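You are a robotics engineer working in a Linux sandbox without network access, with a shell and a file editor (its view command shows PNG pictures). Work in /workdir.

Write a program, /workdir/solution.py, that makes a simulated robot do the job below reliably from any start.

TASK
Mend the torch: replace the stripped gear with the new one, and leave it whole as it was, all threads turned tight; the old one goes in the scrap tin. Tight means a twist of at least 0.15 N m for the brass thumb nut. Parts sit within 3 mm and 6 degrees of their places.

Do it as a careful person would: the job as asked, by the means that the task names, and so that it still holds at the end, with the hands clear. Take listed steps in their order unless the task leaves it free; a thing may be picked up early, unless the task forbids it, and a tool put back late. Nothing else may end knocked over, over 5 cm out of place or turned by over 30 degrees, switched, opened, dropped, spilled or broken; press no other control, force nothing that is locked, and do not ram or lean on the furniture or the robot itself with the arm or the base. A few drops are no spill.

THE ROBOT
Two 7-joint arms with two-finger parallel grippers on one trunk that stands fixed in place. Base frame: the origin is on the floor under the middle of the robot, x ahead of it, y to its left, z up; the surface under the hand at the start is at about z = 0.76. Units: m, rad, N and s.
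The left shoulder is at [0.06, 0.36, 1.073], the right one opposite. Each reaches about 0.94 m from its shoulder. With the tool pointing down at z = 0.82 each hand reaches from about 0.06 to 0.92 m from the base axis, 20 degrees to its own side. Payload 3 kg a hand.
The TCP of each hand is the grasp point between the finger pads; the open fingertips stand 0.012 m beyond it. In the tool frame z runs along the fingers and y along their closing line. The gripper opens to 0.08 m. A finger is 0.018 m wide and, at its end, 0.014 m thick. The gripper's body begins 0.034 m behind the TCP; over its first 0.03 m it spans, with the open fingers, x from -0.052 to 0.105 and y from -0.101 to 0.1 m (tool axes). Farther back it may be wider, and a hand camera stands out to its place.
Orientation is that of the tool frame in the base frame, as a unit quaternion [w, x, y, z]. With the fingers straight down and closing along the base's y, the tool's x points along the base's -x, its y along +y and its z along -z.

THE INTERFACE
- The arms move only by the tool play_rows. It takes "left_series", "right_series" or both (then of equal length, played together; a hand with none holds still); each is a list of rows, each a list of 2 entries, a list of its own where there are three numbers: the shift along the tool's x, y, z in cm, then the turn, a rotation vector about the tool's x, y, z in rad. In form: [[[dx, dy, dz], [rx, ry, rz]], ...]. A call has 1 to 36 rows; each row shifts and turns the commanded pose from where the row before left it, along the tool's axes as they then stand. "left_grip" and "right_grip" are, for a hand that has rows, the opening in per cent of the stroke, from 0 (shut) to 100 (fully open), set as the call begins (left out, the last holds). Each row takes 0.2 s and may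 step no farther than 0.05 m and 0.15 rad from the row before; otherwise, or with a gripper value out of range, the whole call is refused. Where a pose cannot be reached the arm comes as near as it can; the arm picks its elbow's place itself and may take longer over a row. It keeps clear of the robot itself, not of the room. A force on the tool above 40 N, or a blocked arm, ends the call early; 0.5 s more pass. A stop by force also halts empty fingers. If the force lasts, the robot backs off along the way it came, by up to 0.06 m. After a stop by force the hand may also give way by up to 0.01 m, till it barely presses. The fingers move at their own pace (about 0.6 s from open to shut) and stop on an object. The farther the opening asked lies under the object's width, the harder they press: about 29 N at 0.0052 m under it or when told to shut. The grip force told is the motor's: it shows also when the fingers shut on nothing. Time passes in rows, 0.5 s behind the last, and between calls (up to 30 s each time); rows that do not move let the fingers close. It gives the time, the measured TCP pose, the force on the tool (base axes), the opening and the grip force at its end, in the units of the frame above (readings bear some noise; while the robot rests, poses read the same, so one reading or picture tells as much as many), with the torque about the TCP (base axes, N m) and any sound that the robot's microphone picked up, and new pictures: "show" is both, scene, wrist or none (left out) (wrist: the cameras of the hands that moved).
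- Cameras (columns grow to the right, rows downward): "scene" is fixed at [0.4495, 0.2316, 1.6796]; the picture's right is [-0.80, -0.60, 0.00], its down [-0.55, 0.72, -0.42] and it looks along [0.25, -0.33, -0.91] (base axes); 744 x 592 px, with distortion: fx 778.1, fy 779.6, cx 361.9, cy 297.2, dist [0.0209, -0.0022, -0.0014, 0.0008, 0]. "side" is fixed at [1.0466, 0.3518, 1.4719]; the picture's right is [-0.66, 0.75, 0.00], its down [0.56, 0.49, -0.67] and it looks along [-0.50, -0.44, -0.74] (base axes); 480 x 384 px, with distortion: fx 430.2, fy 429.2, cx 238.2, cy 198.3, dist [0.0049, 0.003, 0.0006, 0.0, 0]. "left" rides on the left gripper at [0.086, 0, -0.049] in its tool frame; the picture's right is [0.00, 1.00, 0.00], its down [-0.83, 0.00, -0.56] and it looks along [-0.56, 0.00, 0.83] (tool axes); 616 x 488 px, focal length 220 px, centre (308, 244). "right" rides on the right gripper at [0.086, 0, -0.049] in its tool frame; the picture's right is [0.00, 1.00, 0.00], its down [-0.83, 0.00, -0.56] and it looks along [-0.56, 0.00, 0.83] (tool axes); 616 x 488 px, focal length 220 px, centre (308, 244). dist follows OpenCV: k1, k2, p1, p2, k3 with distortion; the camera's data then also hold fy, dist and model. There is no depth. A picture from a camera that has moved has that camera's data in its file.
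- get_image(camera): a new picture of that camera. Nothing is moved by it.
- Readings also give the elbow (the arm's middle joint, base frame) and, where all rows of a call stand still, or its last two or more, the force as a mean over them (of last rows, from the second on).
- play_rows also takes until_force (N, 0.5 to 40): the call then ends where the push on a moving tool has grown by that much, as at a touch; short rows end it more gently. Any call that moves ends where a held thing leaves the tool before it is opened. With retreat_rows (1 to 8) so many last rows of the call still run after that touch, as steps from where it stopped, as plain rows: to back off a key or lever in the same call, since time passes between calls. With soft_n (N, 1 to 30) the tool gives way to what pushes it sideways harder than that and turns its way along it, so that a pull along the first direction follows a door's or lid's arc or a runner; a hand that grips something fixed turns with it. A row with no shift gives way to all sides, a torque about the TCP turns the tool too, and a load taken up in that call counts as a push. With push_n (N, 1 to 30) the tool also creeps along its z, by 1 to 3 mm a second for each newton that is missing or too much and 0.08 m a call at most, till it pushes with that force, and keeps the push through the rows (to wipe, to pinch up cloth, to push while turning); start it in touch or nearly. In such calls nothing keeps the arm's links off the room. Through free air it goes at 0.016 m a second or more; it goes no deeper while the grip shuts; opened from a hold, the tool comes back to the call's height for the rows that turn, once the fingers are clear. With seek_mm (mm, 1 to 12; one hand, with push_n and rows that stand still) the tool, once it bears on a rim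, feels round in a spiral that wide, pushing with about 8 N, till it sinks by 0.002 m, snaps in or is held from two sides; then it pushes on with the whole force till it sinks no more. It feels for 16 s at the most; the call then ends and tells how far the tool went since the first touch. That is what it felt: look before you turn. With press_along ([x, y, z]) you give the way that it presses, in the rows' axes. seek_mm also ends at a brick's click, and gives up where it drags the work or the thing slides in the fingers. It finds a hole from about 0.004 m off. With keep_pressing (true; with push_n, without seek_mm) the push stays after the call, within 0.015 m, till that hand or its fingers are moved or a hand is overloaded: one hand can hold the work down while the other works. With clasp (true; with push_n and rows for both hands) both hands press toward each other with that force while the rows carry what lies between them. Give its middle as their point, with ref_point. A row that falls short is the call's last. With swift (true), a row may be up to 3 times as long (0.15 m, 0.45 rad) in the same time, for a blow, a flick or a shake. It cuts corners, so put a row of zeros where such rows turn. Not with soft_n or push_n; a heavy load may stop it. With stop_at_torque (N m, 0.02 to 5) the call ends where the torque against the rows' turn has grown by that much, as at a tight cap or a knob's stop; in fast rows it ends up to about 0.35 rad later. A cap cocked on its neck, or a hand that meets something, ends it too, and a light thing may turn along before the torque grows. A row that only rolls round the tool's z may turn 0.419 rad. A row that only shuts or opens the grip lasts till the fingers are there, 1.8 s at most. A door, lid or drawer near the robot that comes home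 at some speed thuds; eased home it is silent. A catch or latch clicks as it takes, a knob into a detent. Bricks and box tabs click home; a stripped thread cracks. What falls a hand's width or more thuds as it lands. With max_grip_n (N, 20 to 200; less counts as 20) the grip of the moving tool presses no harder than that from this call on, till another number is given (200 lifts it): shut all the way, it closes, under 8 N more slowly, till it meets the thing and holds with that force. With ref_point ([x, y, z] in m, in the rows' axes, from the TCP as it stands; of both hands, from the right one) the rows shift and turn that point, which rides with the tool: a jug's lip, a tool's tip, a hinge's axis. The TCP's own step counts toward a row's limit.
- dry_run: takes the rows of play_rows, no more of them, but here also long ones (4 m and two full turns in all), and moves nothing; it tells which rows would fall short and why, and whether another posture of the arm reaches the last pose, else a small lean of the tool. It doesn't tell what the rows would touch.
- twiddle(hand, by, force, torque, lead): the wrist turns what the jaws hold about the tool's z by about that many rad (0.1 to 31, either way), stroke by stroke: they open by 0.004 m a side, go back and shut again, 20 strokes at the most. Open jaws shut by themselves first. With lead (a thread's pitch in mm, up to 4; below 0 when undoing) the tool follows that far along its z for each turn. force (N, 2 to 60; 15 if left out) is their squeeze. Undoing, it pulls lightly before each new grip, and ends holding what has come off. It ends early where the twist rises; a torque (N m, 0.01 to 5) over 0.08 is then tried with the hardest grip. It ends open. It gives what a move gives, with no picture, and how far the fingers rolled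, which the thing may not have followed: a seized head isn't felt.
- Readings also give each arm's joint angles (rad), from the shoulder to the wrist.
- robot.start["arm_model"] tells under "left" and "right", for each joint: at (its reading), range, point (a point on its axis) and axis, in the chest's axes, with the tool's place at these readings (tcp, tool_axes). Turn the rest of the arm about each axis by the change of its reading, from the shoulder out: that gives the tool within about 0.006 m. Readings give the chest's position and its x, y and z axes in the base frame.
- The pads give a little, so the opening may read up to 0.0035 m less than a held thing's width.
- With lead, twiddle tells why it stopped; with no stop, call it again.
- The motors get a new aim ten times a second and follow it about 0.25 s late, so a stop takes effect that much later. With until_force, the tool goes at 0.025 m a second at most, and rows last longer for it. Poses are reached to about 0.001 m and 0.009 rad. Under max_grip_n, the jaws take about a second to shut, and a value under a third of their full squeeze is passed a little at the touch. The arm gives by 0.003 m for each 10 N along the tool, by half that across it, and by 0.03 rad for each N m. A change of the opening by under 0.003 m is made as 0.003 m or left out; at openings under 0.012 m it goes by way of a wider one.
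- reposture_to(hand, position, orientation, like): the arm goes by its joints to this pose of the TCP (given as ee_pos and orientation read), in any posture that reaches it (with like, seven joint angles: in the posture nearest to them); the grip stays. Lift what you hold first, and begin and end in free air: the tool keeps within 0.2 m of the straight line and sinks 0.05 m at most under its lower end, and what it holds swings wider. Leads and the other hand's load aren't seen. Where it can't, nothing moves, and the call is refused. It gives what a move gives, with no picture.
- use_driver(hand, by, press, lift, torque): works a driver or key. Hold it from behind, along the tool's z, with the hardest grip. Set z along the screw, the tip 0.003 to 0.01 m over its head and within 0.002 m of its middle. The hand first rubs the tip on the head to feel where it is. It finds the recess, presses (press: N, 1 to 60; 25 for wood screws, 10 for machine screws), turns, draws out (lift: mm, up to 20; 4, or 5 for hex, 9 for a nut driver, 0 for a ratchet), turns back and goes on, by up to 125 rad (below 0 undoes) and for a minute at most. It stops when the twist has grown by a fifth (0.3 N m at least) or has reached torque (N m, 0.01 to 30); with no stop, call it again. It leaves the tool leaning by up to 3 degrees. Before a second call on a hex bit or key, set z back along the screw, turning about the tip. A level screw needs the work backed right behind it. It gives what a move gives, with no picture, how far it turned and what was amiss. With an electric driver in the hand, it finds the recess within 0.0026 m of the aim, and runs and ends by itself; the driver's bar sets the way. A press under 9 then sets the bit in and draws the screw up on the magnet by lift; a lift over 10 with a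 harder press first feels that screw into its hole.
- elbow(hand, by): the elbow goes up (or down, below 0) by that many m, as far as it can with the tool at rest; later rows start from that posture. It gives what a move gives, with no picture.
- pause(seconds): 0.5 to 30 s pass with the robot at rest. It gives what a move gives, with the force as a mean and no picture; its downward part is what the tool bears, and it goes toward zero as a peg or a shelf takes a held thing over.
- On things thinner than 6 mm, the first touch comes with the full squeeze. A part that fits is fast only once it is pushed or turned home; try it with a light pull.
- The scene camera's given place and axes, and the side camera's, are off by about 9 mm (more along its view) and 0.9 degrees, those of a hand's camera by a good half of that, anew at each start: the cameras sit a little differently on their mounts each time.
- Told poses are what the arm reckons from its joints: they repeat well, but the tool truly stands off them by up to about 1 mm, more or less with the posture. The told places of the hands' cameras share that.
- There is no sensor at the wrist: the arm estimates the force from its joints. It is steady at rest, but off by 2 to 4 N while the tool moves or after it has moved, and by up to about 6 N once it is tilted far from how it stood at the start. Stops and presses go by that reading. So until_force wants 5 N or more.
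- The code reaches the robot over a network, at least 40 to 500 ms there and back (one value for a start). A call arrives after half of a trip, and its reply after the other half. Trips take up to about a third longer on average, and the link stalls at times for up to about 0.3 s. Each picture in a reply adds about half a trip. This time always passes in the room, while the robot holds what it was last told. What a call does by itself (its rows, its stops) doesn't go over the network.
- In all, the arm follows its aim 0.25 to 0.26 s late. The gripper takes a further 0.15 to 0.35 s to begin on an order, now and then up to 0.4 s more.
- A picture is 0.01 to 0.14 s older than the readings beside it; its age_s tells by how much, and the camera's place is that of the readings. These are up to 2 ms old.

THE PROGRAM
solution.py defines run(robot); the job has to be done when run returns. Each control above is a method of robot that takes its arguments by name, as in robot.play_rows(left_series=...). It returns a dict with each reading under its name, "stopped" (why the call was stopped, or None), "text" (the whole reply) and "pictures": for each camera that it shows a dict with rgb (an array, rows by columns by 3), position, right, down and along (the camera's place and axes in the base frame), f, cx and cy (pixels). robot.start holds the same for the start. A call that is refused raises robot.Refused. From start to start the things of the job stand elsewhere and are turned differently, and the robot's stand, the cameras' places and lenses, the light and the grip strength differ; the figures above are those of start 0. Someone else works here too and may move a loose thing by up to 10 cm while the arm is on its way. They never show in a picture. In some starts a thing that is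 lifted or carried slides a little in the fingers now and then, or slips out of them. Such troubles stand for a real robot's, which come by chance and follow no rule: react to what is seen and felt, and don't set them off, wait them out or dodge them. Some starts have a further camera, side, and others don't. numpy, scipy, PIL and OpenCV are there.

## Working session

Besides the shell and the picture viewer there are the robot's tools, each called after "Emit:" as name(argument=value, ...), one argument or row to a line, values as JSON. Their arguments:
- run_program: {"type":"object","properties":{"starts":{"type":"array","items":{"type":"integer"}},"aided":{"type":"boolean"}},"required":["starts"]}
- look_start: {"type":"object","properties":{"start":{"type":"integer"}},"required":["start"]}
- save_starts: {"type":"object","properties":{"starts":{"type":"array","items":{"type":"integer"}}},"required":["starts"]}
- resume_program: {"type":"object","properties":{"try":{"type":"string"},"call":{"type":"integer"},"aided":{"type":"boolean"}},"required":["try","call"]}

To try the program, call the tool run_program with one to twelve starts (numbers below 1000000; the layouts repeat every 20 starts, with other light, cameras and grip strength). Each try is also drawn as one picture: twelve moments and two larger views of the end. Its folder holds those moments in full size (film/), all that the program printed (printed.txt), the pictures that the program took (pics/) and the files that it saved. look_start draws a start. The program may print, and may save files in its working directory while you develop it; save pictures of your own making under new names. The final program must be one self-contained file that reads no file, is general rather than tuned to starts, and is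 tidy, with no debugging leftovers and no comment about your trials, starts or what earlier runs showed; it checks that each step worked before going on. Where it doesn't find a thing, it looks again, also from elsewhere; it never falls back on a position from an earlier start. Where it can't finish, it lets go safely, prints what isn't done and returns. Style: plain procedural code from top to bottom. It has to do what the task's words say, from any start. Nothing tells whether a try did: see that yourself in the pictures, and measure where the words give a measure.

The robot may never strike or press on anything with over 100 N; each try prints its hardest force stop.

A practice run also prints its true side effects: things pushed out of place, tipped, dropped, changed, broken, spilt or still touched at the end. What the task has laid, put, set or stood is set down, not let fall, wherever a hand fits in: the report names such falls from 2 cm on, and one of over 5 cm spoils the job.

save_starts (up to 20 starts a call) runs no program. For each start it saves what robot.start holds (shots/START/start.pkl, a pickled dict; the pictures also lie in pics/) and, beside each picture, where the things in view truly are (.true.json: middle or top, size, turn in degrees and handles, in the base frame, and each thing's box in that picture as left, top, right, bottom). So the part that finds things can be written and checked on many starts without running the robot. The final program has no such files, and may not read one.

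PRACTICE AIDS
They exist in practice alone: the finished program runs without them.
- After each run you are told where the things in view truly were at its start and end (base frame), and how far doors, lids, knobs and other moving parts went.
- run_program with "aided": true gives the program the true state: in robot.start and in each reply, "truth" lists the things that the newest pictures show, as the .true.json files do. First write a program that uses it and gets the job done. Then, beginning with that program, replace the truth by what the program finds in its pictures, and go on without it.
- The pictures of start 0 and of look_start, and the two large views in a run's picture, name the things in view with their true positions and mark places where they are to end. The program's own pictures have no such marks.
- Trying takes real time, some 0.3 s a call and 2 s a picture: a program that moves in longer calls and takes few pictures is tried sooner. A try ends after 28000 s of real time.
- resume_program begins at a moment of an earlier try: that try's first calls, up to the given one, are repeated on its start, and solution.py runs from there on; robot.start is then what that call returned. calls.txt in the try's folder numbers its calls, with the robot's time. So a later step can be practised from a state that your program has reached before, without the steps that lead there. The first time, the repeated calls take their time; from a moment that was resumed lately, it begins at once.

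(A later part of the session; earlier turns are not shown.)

View /workdir/runs/058_start84/film.png

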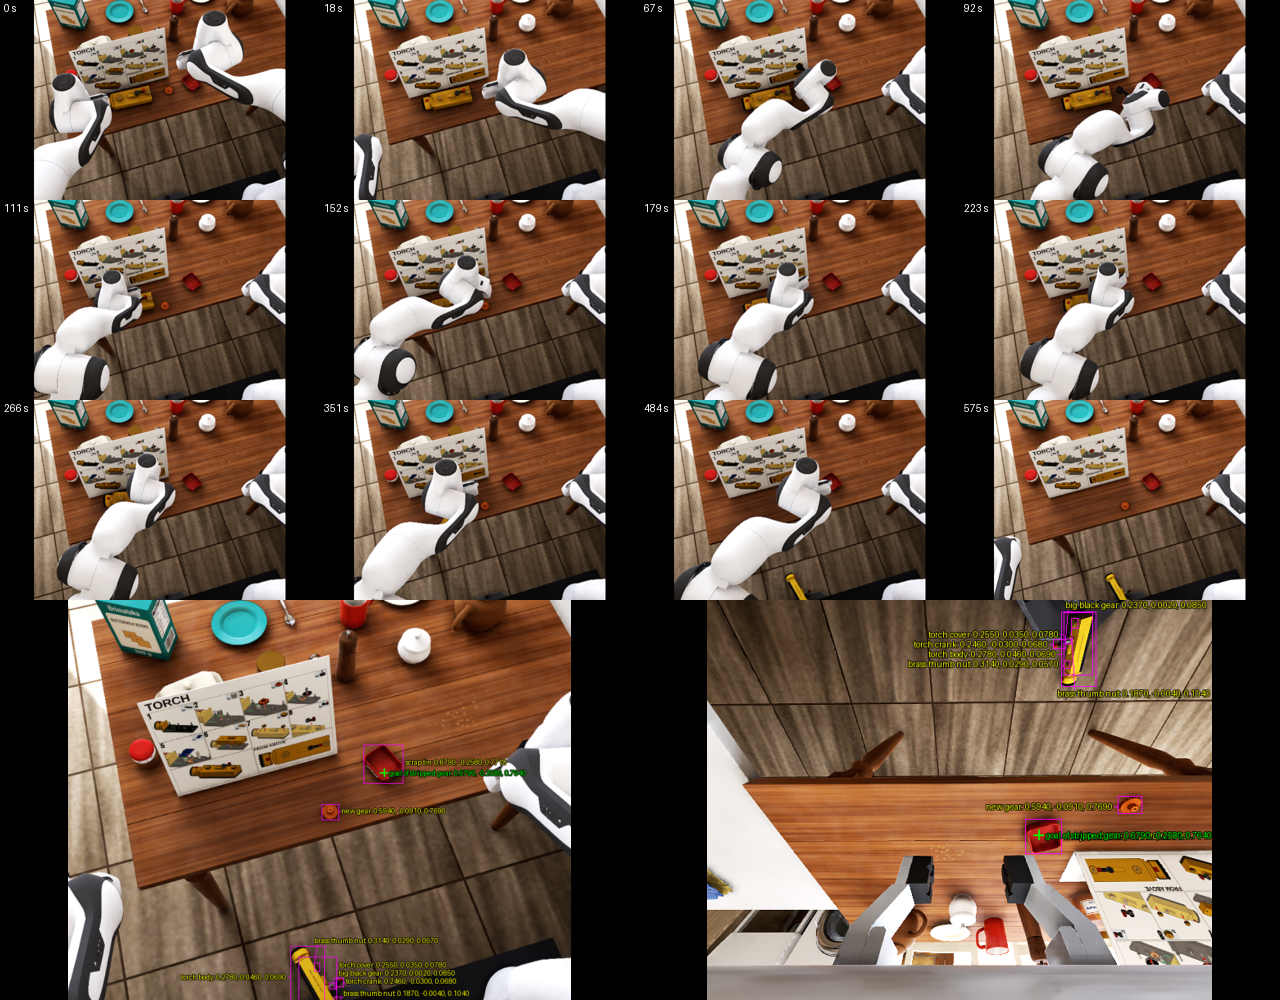

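```bash
cd /workdir && cmp solution.py final_051.py && diff -r src src_051 && wc -l src/*.py && grep -n "^def " solution.py
```

```text
  150 src/a_geom.py
   71 src/b_model.py
  133 src/c_vision.py
  190 src/d_find.py
  243 src/e_plan.py
  138 src/f_move.py
  328 src/g_handle.py
  304 src/h_steps.py
   90 src/i_run.py
 1647 total
21:def frame(x=0.0, y=0.0, z=0.0, yaw=0.0):
26:def twist(shift=(0, 0, 0), turn=(0, 0, 0)):
39:def untwist(pose):
43:def carry(pose, points):
47:def yaw_of(pose):
51:def level(pose, height=TABLE):
55:def posture(pose):
59:def footing(pose):
63:def lies_flat(pose):
67:def settled(pose):
71:def raised(pose, height):
75:def distance(one, other):
79:def wrap(angle):
83:def unit(vectors):
87:def box(colour, x0, x1, y0, y1, z0, z1, is_round=False):
93:def rod(colour, x, y, radius, z0, z1):
97:def barrel(colour, x0, x1, y, z, radius):
101:def placed(pose, solids):
105:def cast(solids, eye, rays):
125:def outline(solid, eye, spacing):
167:def gear_solids(face, teeth):
172:def nut_solids(face, rim):
234:def pixels(camera, points):
239:def rays_through(camera, spots):
243:def sample(image, spots):
248:def make_view(hand, rgb, tool, opening):
253:def camera_of(view):
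257:def finger_solids(opening):
264:def scenery(view, poses):
274:def across(camera, points, ways):
280:def visible_edges(view, names, poses):
301:def find_edges(image, spots, normals, steps, reach):
318:def adjust(pose, prior, slack, sightings, scale):
336:def fit(views, names, guess, slack, reaches=(12, 6, 3, 2)):
359:def finger_edges(opening):
371:def likely_lenses(views):
384:def calibrate(hand, views):
406:def from_above(views, height, hidden_by):
421:def border(before, after):
435:def find_furniture(views):
464:def resting(name, guess):
473:def ways_up(name, pose):
484:def is_vacant(pose, others):
490:def in_sight(view, name, pose, others):
499:def patch_contrast(tint, seen, width):
506:def rim_contrast(tint, seen, width):
517:def search(views, names):
577:def with_riders(name):
581:def group(name):
586:def seat_of(name):
590:def in_tin(name):
594:def detach(names):
598:def relocate(names, pose):
604:def bulk(names):
608:def obstacles(ignored=()):
613:def gap(ones, others):
623:def shoulder(hand):
627:def middle_heading(hand, pose):
632:def heading(hand, pose):
638:def spare_reach(hand, pose):
644:def room(hand, pose, blocks, shape=HAND):
651:def grip_sizes(name, pose):
655:def opening_for(name):
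659:def width_of(name):
663:def grip_on(name, pose, turn=0.0, lean=0.0):
672:def best_grip(hand, name, pose, lean=0.0, either_way=False, ignored=()):
686:def on_table(shapes):
694:def work_poses(body):
701:def displacement(place):
706:def best_torch_place():
722:def shortfall(spare):
727:def free_spot(hand, name, near, turn=0.0, lean=0.0, kept_free=()):
757:def best_touch(name):
770:def best_drag(hand, name, touch):
811:def set_tool(hand, pose):
816:def note(reply):
823:def width(hand):
827:def play(hand, rows, opening=None, **options):
839:def set_fingers(hand, opening, **options):
843:def look(hand):
853:def between(hand, start, end, step):
861:def route(hand, corners, step):
865:def move(hand, *targets, step=0.02, **options):
871:def feel(hand, target):
877:def roll(hand, angle, rate=0.4, rise=0.0, **options):
884:def sweep(hand, target):
891:def clear_way(hand, target):
913:def travel(hand, target, **options):
936:def over_edge(y, ahead):
942:def overlook(hand, y, ahead=0.0, **options):
950:def survey():
973:def search_fallen(hand, names):
1003:def fit_nearby(view, names, place):
1013:def find(hand, name, dropped=False):
1046:def take_stock(hand, view):
1060:def shut_on(hand, name):
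1066:def release(hand, name):
1072:def grasp(hand, name, turn=0.0, lean=0.0):
1091:def hold(hand, names):
1095:def still_held(hand, view):
1112:def lift(hand, name):
1122:def set_down(hand, name, goal):
1137:def lay_aside(hand, name, near, turn=0.0, lean=0.0, kept_free=()):
1151:def ways_to_grip(name):
1162:def drag_out(name):
1185:def bring_near(name, near, kept_free=()):
1203:def handy(name):
1209:def turn_over(name):
1231:def pick(name):
1247:def park(name, near, kept_free=()):
1267:def follow_torch(view, pivot="body", turn=0.0):
1279:def slide_torch(place, slack):
1292:def make_room():
1304:def swing_crank(goal):
1323:def stroke_limits(nut):
1335:def leeway(nut, way):
1340:def nut_seat(nut, yaw, rise):
1344:def grip_nut(nut, way):
1350:def regrip(nut, way, rise=0.0):
1364:def turn_nut(angle, **options):
1371:def drags_torch(nut, way, nudges, **options):
1385:def comes_off(nut):
1397:def loosen(nut):
1408:def unscrew(nut):
1422:def insert(name, seat):
1450:def mount_part(name):
1473:def tighten(nut):
1498:def screw_on(nut):
1512:def tin_goal(hand, turn, lean):
1520:def put_in_tin(hand, turn, lean):
1535:def take_old_gear_out():
1544:def scrap_old_gear():
1562:def room_needed(name):
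1572:def later_spots():
1586:def take_nut_off(nut):
1591:def take_out(name):
1597:def let_go():
1608:def run(robot):
```

```bash
cd /workdir && cat src/h_steps.py
```

```text
# ---------------------------------------------------------------- work at the torch

# Stops on a part's way in, in mm: height over its seat, and shift toward the tail that keeps it off the head's flange.
STATIONS = {"old gear": [(60, 0)], "new gear": [(60, 0), (20, 0)], "bridge": [(42, 0), (14, 0)],
            "cover": [(65, 2.5), (34, 2.5), (20, 0)], "head nut": [(30, 0), (11, 0)], "tail nut": [(30, 0), (11, 0)]}
THREAD, PITCH, FREE_TURNS = 0.0062, 0.001, 5.7
NUDGE = 0.1
# Pressed down with this many newtons, the torch stays put on the table until a nut bears well over 0.15 N m.
PRESS = 20


def follow_torch(view, pivot="body", turn=0.0):
    """Follows small shifts of the torch while the hand works at it. It may also have turned about a pivot.
    Tells whether it was seen."""
    names = sorted(torch, key=lambda name: name != pivot)
    slack = [0.003, 0.003, 0.001, 0.004, 0.004, 0.03 + abs(turn)]
    pose, share = fit([view], [name for name in names if name != "crank"], where[pivot] @ frame(yaw=turn / 2), slack,
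                      (16, 10, 6, 3, 2))
    if share > FAIR:
        relocate(names, pose)
    return share > FAIR


def slide_torch(place, slack):
    """Slides the whole torch over the table by its head nut."""
    for _ in range(4):
        if displacement(place) < slack:
            return
        if grasp("left", "head nut", -yaw_of(where["head nut"])):
            change = level(place) @ inv(level(where["body"]))
            move("left", change @ tool["left"], step=0.004)
            relocate(torch, change @ where["body"])
            release("left", "head nut")
            find("left", "body")


def make_room():
    """Brings the new gear and the torch to where the left hand can work, and gives that place of the torch."""
    place = best_torch_place()
    future = place @ SHAPES["body"]
    for _ in range(6):
        if handy("new gear") and (displacement(place) < 0.006 or gap(bulk(["new gear"]), future) > 0.015):
            break
        bring_near("new gear", where["new gear"], [future])
    slide_torch(place, 0.006)
    return place


def swing_crank(goal):
    """Turns the crank by its hub until it is seen to stand at the angle goal against the torch."""
    for _ in range(6):
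        travel("left", raised(grip_on("crank", where["crank"]), HOVER), opening=opening_for("crank"))
        find("left", "body")
        view = look("left")
        pose, share = max((fit([view], ["crank"], where["crank"] @ frame(yaw=turn), [0.002] * 3 + [0.01, 0.01, 0.3])
                           for turn in np.arange(42) * 0.15), key=lambda result: result[1])
        angle = wrap(yaw_of(pose if share > FAIR else where["crank"]) - yaw_of(where["body"]))
        where["crank"] = seat_of("crank") @ frame(yaw=angle)
        if abs(angle - goal) < (0.2 if goal else 0.04):
            return
        if grasp("left", "crank"):
            roll("left", goal - angle, 0.08)
            where["crank"] = where["crank"] @ frame(yaw=goal - angle)
            release("left", "crank")
    raise Stuck("the crank would not turn")


def stroke_limits(nut):
    """The least and greatest heading between which the left hand can turn freely over a nut."""
    seat, blocks = seat_of(nut), obstacles(torch + [nut])
    yaws = middle_heading("left", seat) + np.arange(-2.3, 2.31, 0.1)
    rooms = np.array([room("left", grip_on(nut, seat, yaw - yaw_of(seat)), blocks) for yaw in yaws])
    changes = np.flatnonzero(np.diff(np.r_[0, rooms > SCANT, 0]))
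    first, after = max(changes.reshape(-1, 2), key=lambda run: run[1] - run[0], default=(0, 0))
    if after - first < 4:
        raise Stuck(f"there is no room to turn the {nut}")
    return yaws[first], yaws[after - 1]


def leeway(nut, way):
    """How far the left hand can still turn a nut that way round (1: undoing, -1: doing up)."""
    return way * (stroke_limits(nut)[int(way > 0)] - heading("left", tool["left"]))


def nut_seat(nut, yaw, rise):
    return SEATS[nut] @ frame(z=rise, yaw=yaw - yaw_of(where["body"]))


def grip_nut(nut, way):
    """Grips a nut on its stud for a full stroke that way round."""
    if not any(grasp("left", nut, stroke_limits(nut)[int(way < 0)] - yaw_of(where[nut])) for _ in range(4)):
        raise Stuck(f"the {nut} could not be gripped")


def regrip(nut, way, rise=0.0):
    """Opens round a nut that stands rise over its seat and grips it afresh for a full stroke that way round."""
    yaw = stroke_limits(nut)[int(way < 0)]
    set_fingers("left", opening_for(nut))
    roll("left", yaw - heading("left", tool["left"]), rise=0.024)
    where[nut] = where["body"] @ nut_seat(nut, yaw, rise)
    if follow_torch(look("left")):
        move("left", grip_on(nut, where[nut]), step=0.005)
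        if shut_on("left", nut):
            return
        release("left", nut)
    grip_nut(nut, way)


def turn_nut(angle, **options):
    """Makes one stroke and gives the turns made."""
    start = heading("left", tool["left"])
    roll("left", angle, **options)
    return abs(heading("left", tool["left"]) - start) / (2 * np.pi)


def drags_torch(nut, way, nudges, **options):
    """Turns the gripped nut in small steps and tells whether the torch comes along."""
    start = yaw_of(where["body"])
    for _ in range(nudges):
        if leeway(nut, way) < NUDGE:
            regrip(nut, way)
        roll("left", way * NUDGE, **options)
        if not follow_torch(look("left"), nut, way * NUDGE):
            regrip(nut, way)
        if way * wrap(yaw_of(where["body"]) - start) > 0.6 * NUDGE:
            return True
    return False


def comes_off(nut):
    """Lifts the gripped nut a little and sees whether the torch stays on the table."""
    grip = tool["left"]
    move("left", raised(grip, 0.005), step=0.002)
    rest = [name for name in torch if name != nut]
    pose, share = fit([look("left")], rest, where["body"], [0.003, 0.003, 0.005, 0.03, 0.03, 0.03])
    if share > FAIR and ((pose - where["body"]) @ SEATS[nut])[2, 3] < 0.002:
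        return True
    move("left", grip, step=0.002)
    return False


def loosen(nut):
    """Turns the gripped nut briskly off its seat, with the torch pressed to the table, until it turns on its own."""
    for push in (8, 15, 22):
        roll("left", min(0.78, leeway(nut, 1)), push_n=push)
        regrip(nut, 1)
        if not drags_torch(nut, 1, 4):
            return
        regrip(nut, 1)
    raise Stuck(f"the {nut} would not come loose")


def unscrew(nut):
    """Undoes a nut stroke by stroke and lifts it off."""
    grip_nut(nut, 1)
    loosen(nut)
    turns = 0.17
    while turns < 12:
        turns += turn_nut(leeway(nut, 1))
        if turns > THREAD / PITCH + 0.3 and comes_off(nut):
            where[nut] = where["body"] @ nut_seat(nut, heading("left", tool["left"]), THREAD + 0.005)
            return lift("left", nut)
        regrip(nut, 1, min(turns * PITCH, THREAD))
    raise Stuck(f"the {nut} would not come off")


def insert(name, seat):
    """Lowers the held part to seat, a pose in the torch, looking on the way. Tells whether it got there."""
    def aim(height, shift=0, aside=0):
        return where["body"] @ frame(shift * MM, aside * MM, height * MM) @ seat @ inv(held["left"][name])

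    for attempt in range(6):
        # The cover hides most of the torch, which after a miss is therefore looked for from beside it.
        lookout = 130 * np.sign(inv(where["body"])[1, 3]) if name == "cover" and attempt else 0
        if travel("left", aim(*STATIONS[name][0], lookout)) and not still_held("left", look("left")):
            return False
        if not (follow_torch(look("left")) if name == "cover" and not attempt else find("left", "body")):
            continue
        for station in STATIONS[name]:
            feel("left", aim(*station))
            view = look("left")
            follow_torch(view)
            if not still_held("left", view):
                return False
        feel("left", aim(*STATIONS[name][-1]))
        feel("left", aim(-1.5))
        if not still_held("left", look("left")):
            return False
        if (where[name] - where["body"] @ seat)[2, 3] < 0.002:
            return True
        move("left", raised(tool["left"], (aim(*STATIONS[name][0]) - tool["left"])[2, 3]), step=0.005)
    raise Stuck(f"the {name} would not go in")


def mount_part(name):
    """Puts a part from the table into its place in the torch, and sees that it sits there."""
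    names = with_riders(name)
    slack = [0.0001, 0.0001, 0.003, 0.01, 0.01, 0.001] if name in ROUND else [0.003, 0.003, 0.003, 0.05, 0.05, 0.1]
    for _ in range(6):
        pick(name)
        if not insert(name, SEATS[name]):
            continue
        release("left", name)
        torch.extend(names)
        find("left", "body")
        seat = seat_of(name)
        pose, share = fit([look("left")], [name], seat, slack)
        if share < FAIR:
            detach(names)
            find("left", name, dropped=True)
        elif distance(pose, seat) < 0.0035 and pose[2, 2] > np.cos(0.09):
            return relocate(names, seat)
        else:
            relocate(names, pose)
    raise Stuck(f"the {name} does not sit in its place")


def tighten(nut):
    """Runs the gripped nut down until the torch turns with it, and twists it on with the torch pressed to the table.
    Tells whether it is tight, which shows in that the torch can be turned back by it."""
    turns = 0.0
    while turns < FREE_TURNS - 0.02:
        stroke = min(leeway(nut, -1), 2 * np.pi * (FREE_TURNS - turns))
        turns += turn_nut(-stroke, push_n=10) if turns < 0.7 else turn_nut(-stroke)
        regrip(nut, -1, THREAD - turns * PITCH)
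    for _ in range(3):
        if not drags_torch(nut, -1, 90):
            break
        drags = 0
        for _ in range(3):
            drags += drags_torch(nut, -1, 8, push_n=PRESS)
            if drags == 2:
                break
            regrip(nut, -1)
        regrip(nut, 1)
        if drags_torch(nut, 1, 5):
            release("left", nut)
            return True
    release("left", nut)
    return False


def screw_on(nut):
    for _ in range(4):
        pick(nut)
        if insert(nut, nut_seat(nut, stroke_limits(nut)[1], THREAD)):
            torch.append(nut)
            held["left"] = {}
            if tighten(nut):
                return
            unscrew(nut)
    raise Stuck(f"the {nut} would not come tight")


# ---------------------------------------------------------------- the old gear

def tin_goal(hand, turn, lean):
    """The room that a hand with this grip has in the tin, and the old gear's pose there."""
    middle = where["tin"][:2, 3]
    goal = frame(*middle + 0.006 * unit(shoulder(hand)[:2] - middle), TABLE + 0.004)
    spare, yaw = best_grip(hand, "old gear", goal, lean, ignored=["tin"])
    return spare, goal @ frame(yaw=yaw - turn)


def put_in_tin(hand, turn, lean):
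    """Lays the held old gear in the tin if the hand reaches there. Tells whether the gear is seen in it."""
    gear = "old gear"
    for _ in range(4):
        spare, goal = tin_goal(hand, turn, lean)
        if spare < -0.004 or not held[hand]:
            break
        travel(hand, raised(goal @ inv(held[hand][gear]), HOVER))
        if still_held(hand, look(hand)) and find(hand, "tin") and set_down(hand, gear, tin_goal(hand, turn, lean)[1]):
            relocate([gear], level(where[gear], TABLE + 0.004))
            if fit([look(hand)], [gear], where[gear], resting(gear, goal))[1] < FAIR:
                find(hand, gear, dropped=True)
    return not held[hand] and in_tin(gear)


def take_old_gear_out():
    """Takes the old gear straight to the tin if the left hand reaches that far. Tells whether it is there."""
    pick("old gear")
    if tin_goal("left", 0, 0)[0] > SCANT and put_in_tin("left", 0, 0):
        return True
    park("old gear", where["tin"], room_needed("old gear"))
    return False


def scrap_old_gear():
    """Takes the old gear from the table to the tin, with whichever hand can."""
    for _ in range(6):
        ways = [(min(spare, tin_goal(hand, turn, lean)[0], 0.008) - 0.005 * abs(lean), turn, hand, lean)
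                for spare, turn, hand, lean in ways_to_grip("old gear")]
        spare, turn, hand, lean = max(ways, key=lambda way: way[0])
        if spare < -0.004:
            bring_near("old gear", where["tin"])
        elif grasp(hand, "old gear", turn, lean) and lift(hand, "old gear"):
            if put_in_tin(hand, turn, lean):
                return
            if held[hand]:
                lay_aside(hand, "old gear", where["old gear"], turn, lean)
    raise Stuck("the old gear is not in the tin")
```

```bash
cd /workdir && cmp solution.py final_051.py && echo "identical to the verified build" && python3 -m py_compile solution.py && echo compiles; echo "long lines: $(awk 'length>120' solution.py | wc -l)"; echo "--- file access / aids / leftovers:"; grep -nE "open\(|pickle|truth|imread|imwrite|np\.(load|save)|json|TODO|debug" solution.py; echo "--- imports:"; grep -nE "^(import|from) " solution.py; echo "--- run():"; sed -n '1597,1647p' solution.py
```

```text
identical to the verified build
compiles
long lines: 0
--- file access / aids / leftovers:
--- imports:
6:from collections import Counter
7:from contextlib import suppress
8:from itertools import product
10:import cv2
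11:import numpy as np
12:from scipy.spatial.transform import Rotation
--- run():
def let_go():
    """Sets down whatever is still held and takes the hands clear."""
    for hand in SIDE:
        for name in list(held[hand])[:1]:
            with suppress(Stuck, state["robot"].Refused):
                lay_aside(hand, name, where[name])
        held[hand] = {}
        set_fingers(hand, min(max(width(hand) + 0.008, 0.019), 0.08))
        travel(hand, RESTS[hand])


def run(robot):
    state["robot"] = robot
    note(robot.start)
    to_do = ["open the torch", "change the gear", "close the torch", "scrap the old gear", "put the torch back"]
    try:
        survey()
        home = where["body"]
        place = make_room()

        swing_crank(SWING)
        take_nut_off("tail nut")
        slide_torch(place, 0.008)
        take_nut_off("head nut")
        take_out("cover")
        take_out("bridge")
        to_do.remove("open the torch")

        if take_old_gear_out():
            to_do.remove("scrap the old gear")
        mount_part("new gear")
        to_do.remove("change the gear")

        mount_part("bridge")
        mount_part("cover")
        swing_crank(SWING)
        screw_on("head nut")
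        slide_torch(place, 0.008)
        screw_on("tail nut")
        slide_torch(place, 0.015)
        swing_crank(0)
        to_do.remove("close the torch")

        if "scrap the old gear" in to_do:
            scrap_old_gear()
            to_do.remove("scrap the old gear")
        slide_torch(home, 0.015)
        print("Done.")
    except (Stuck, robot.Refused) as trouble:
        print(f"Stopped: {trouble}. Not done: {', '.join(to_do)}.")
    let_go()
```

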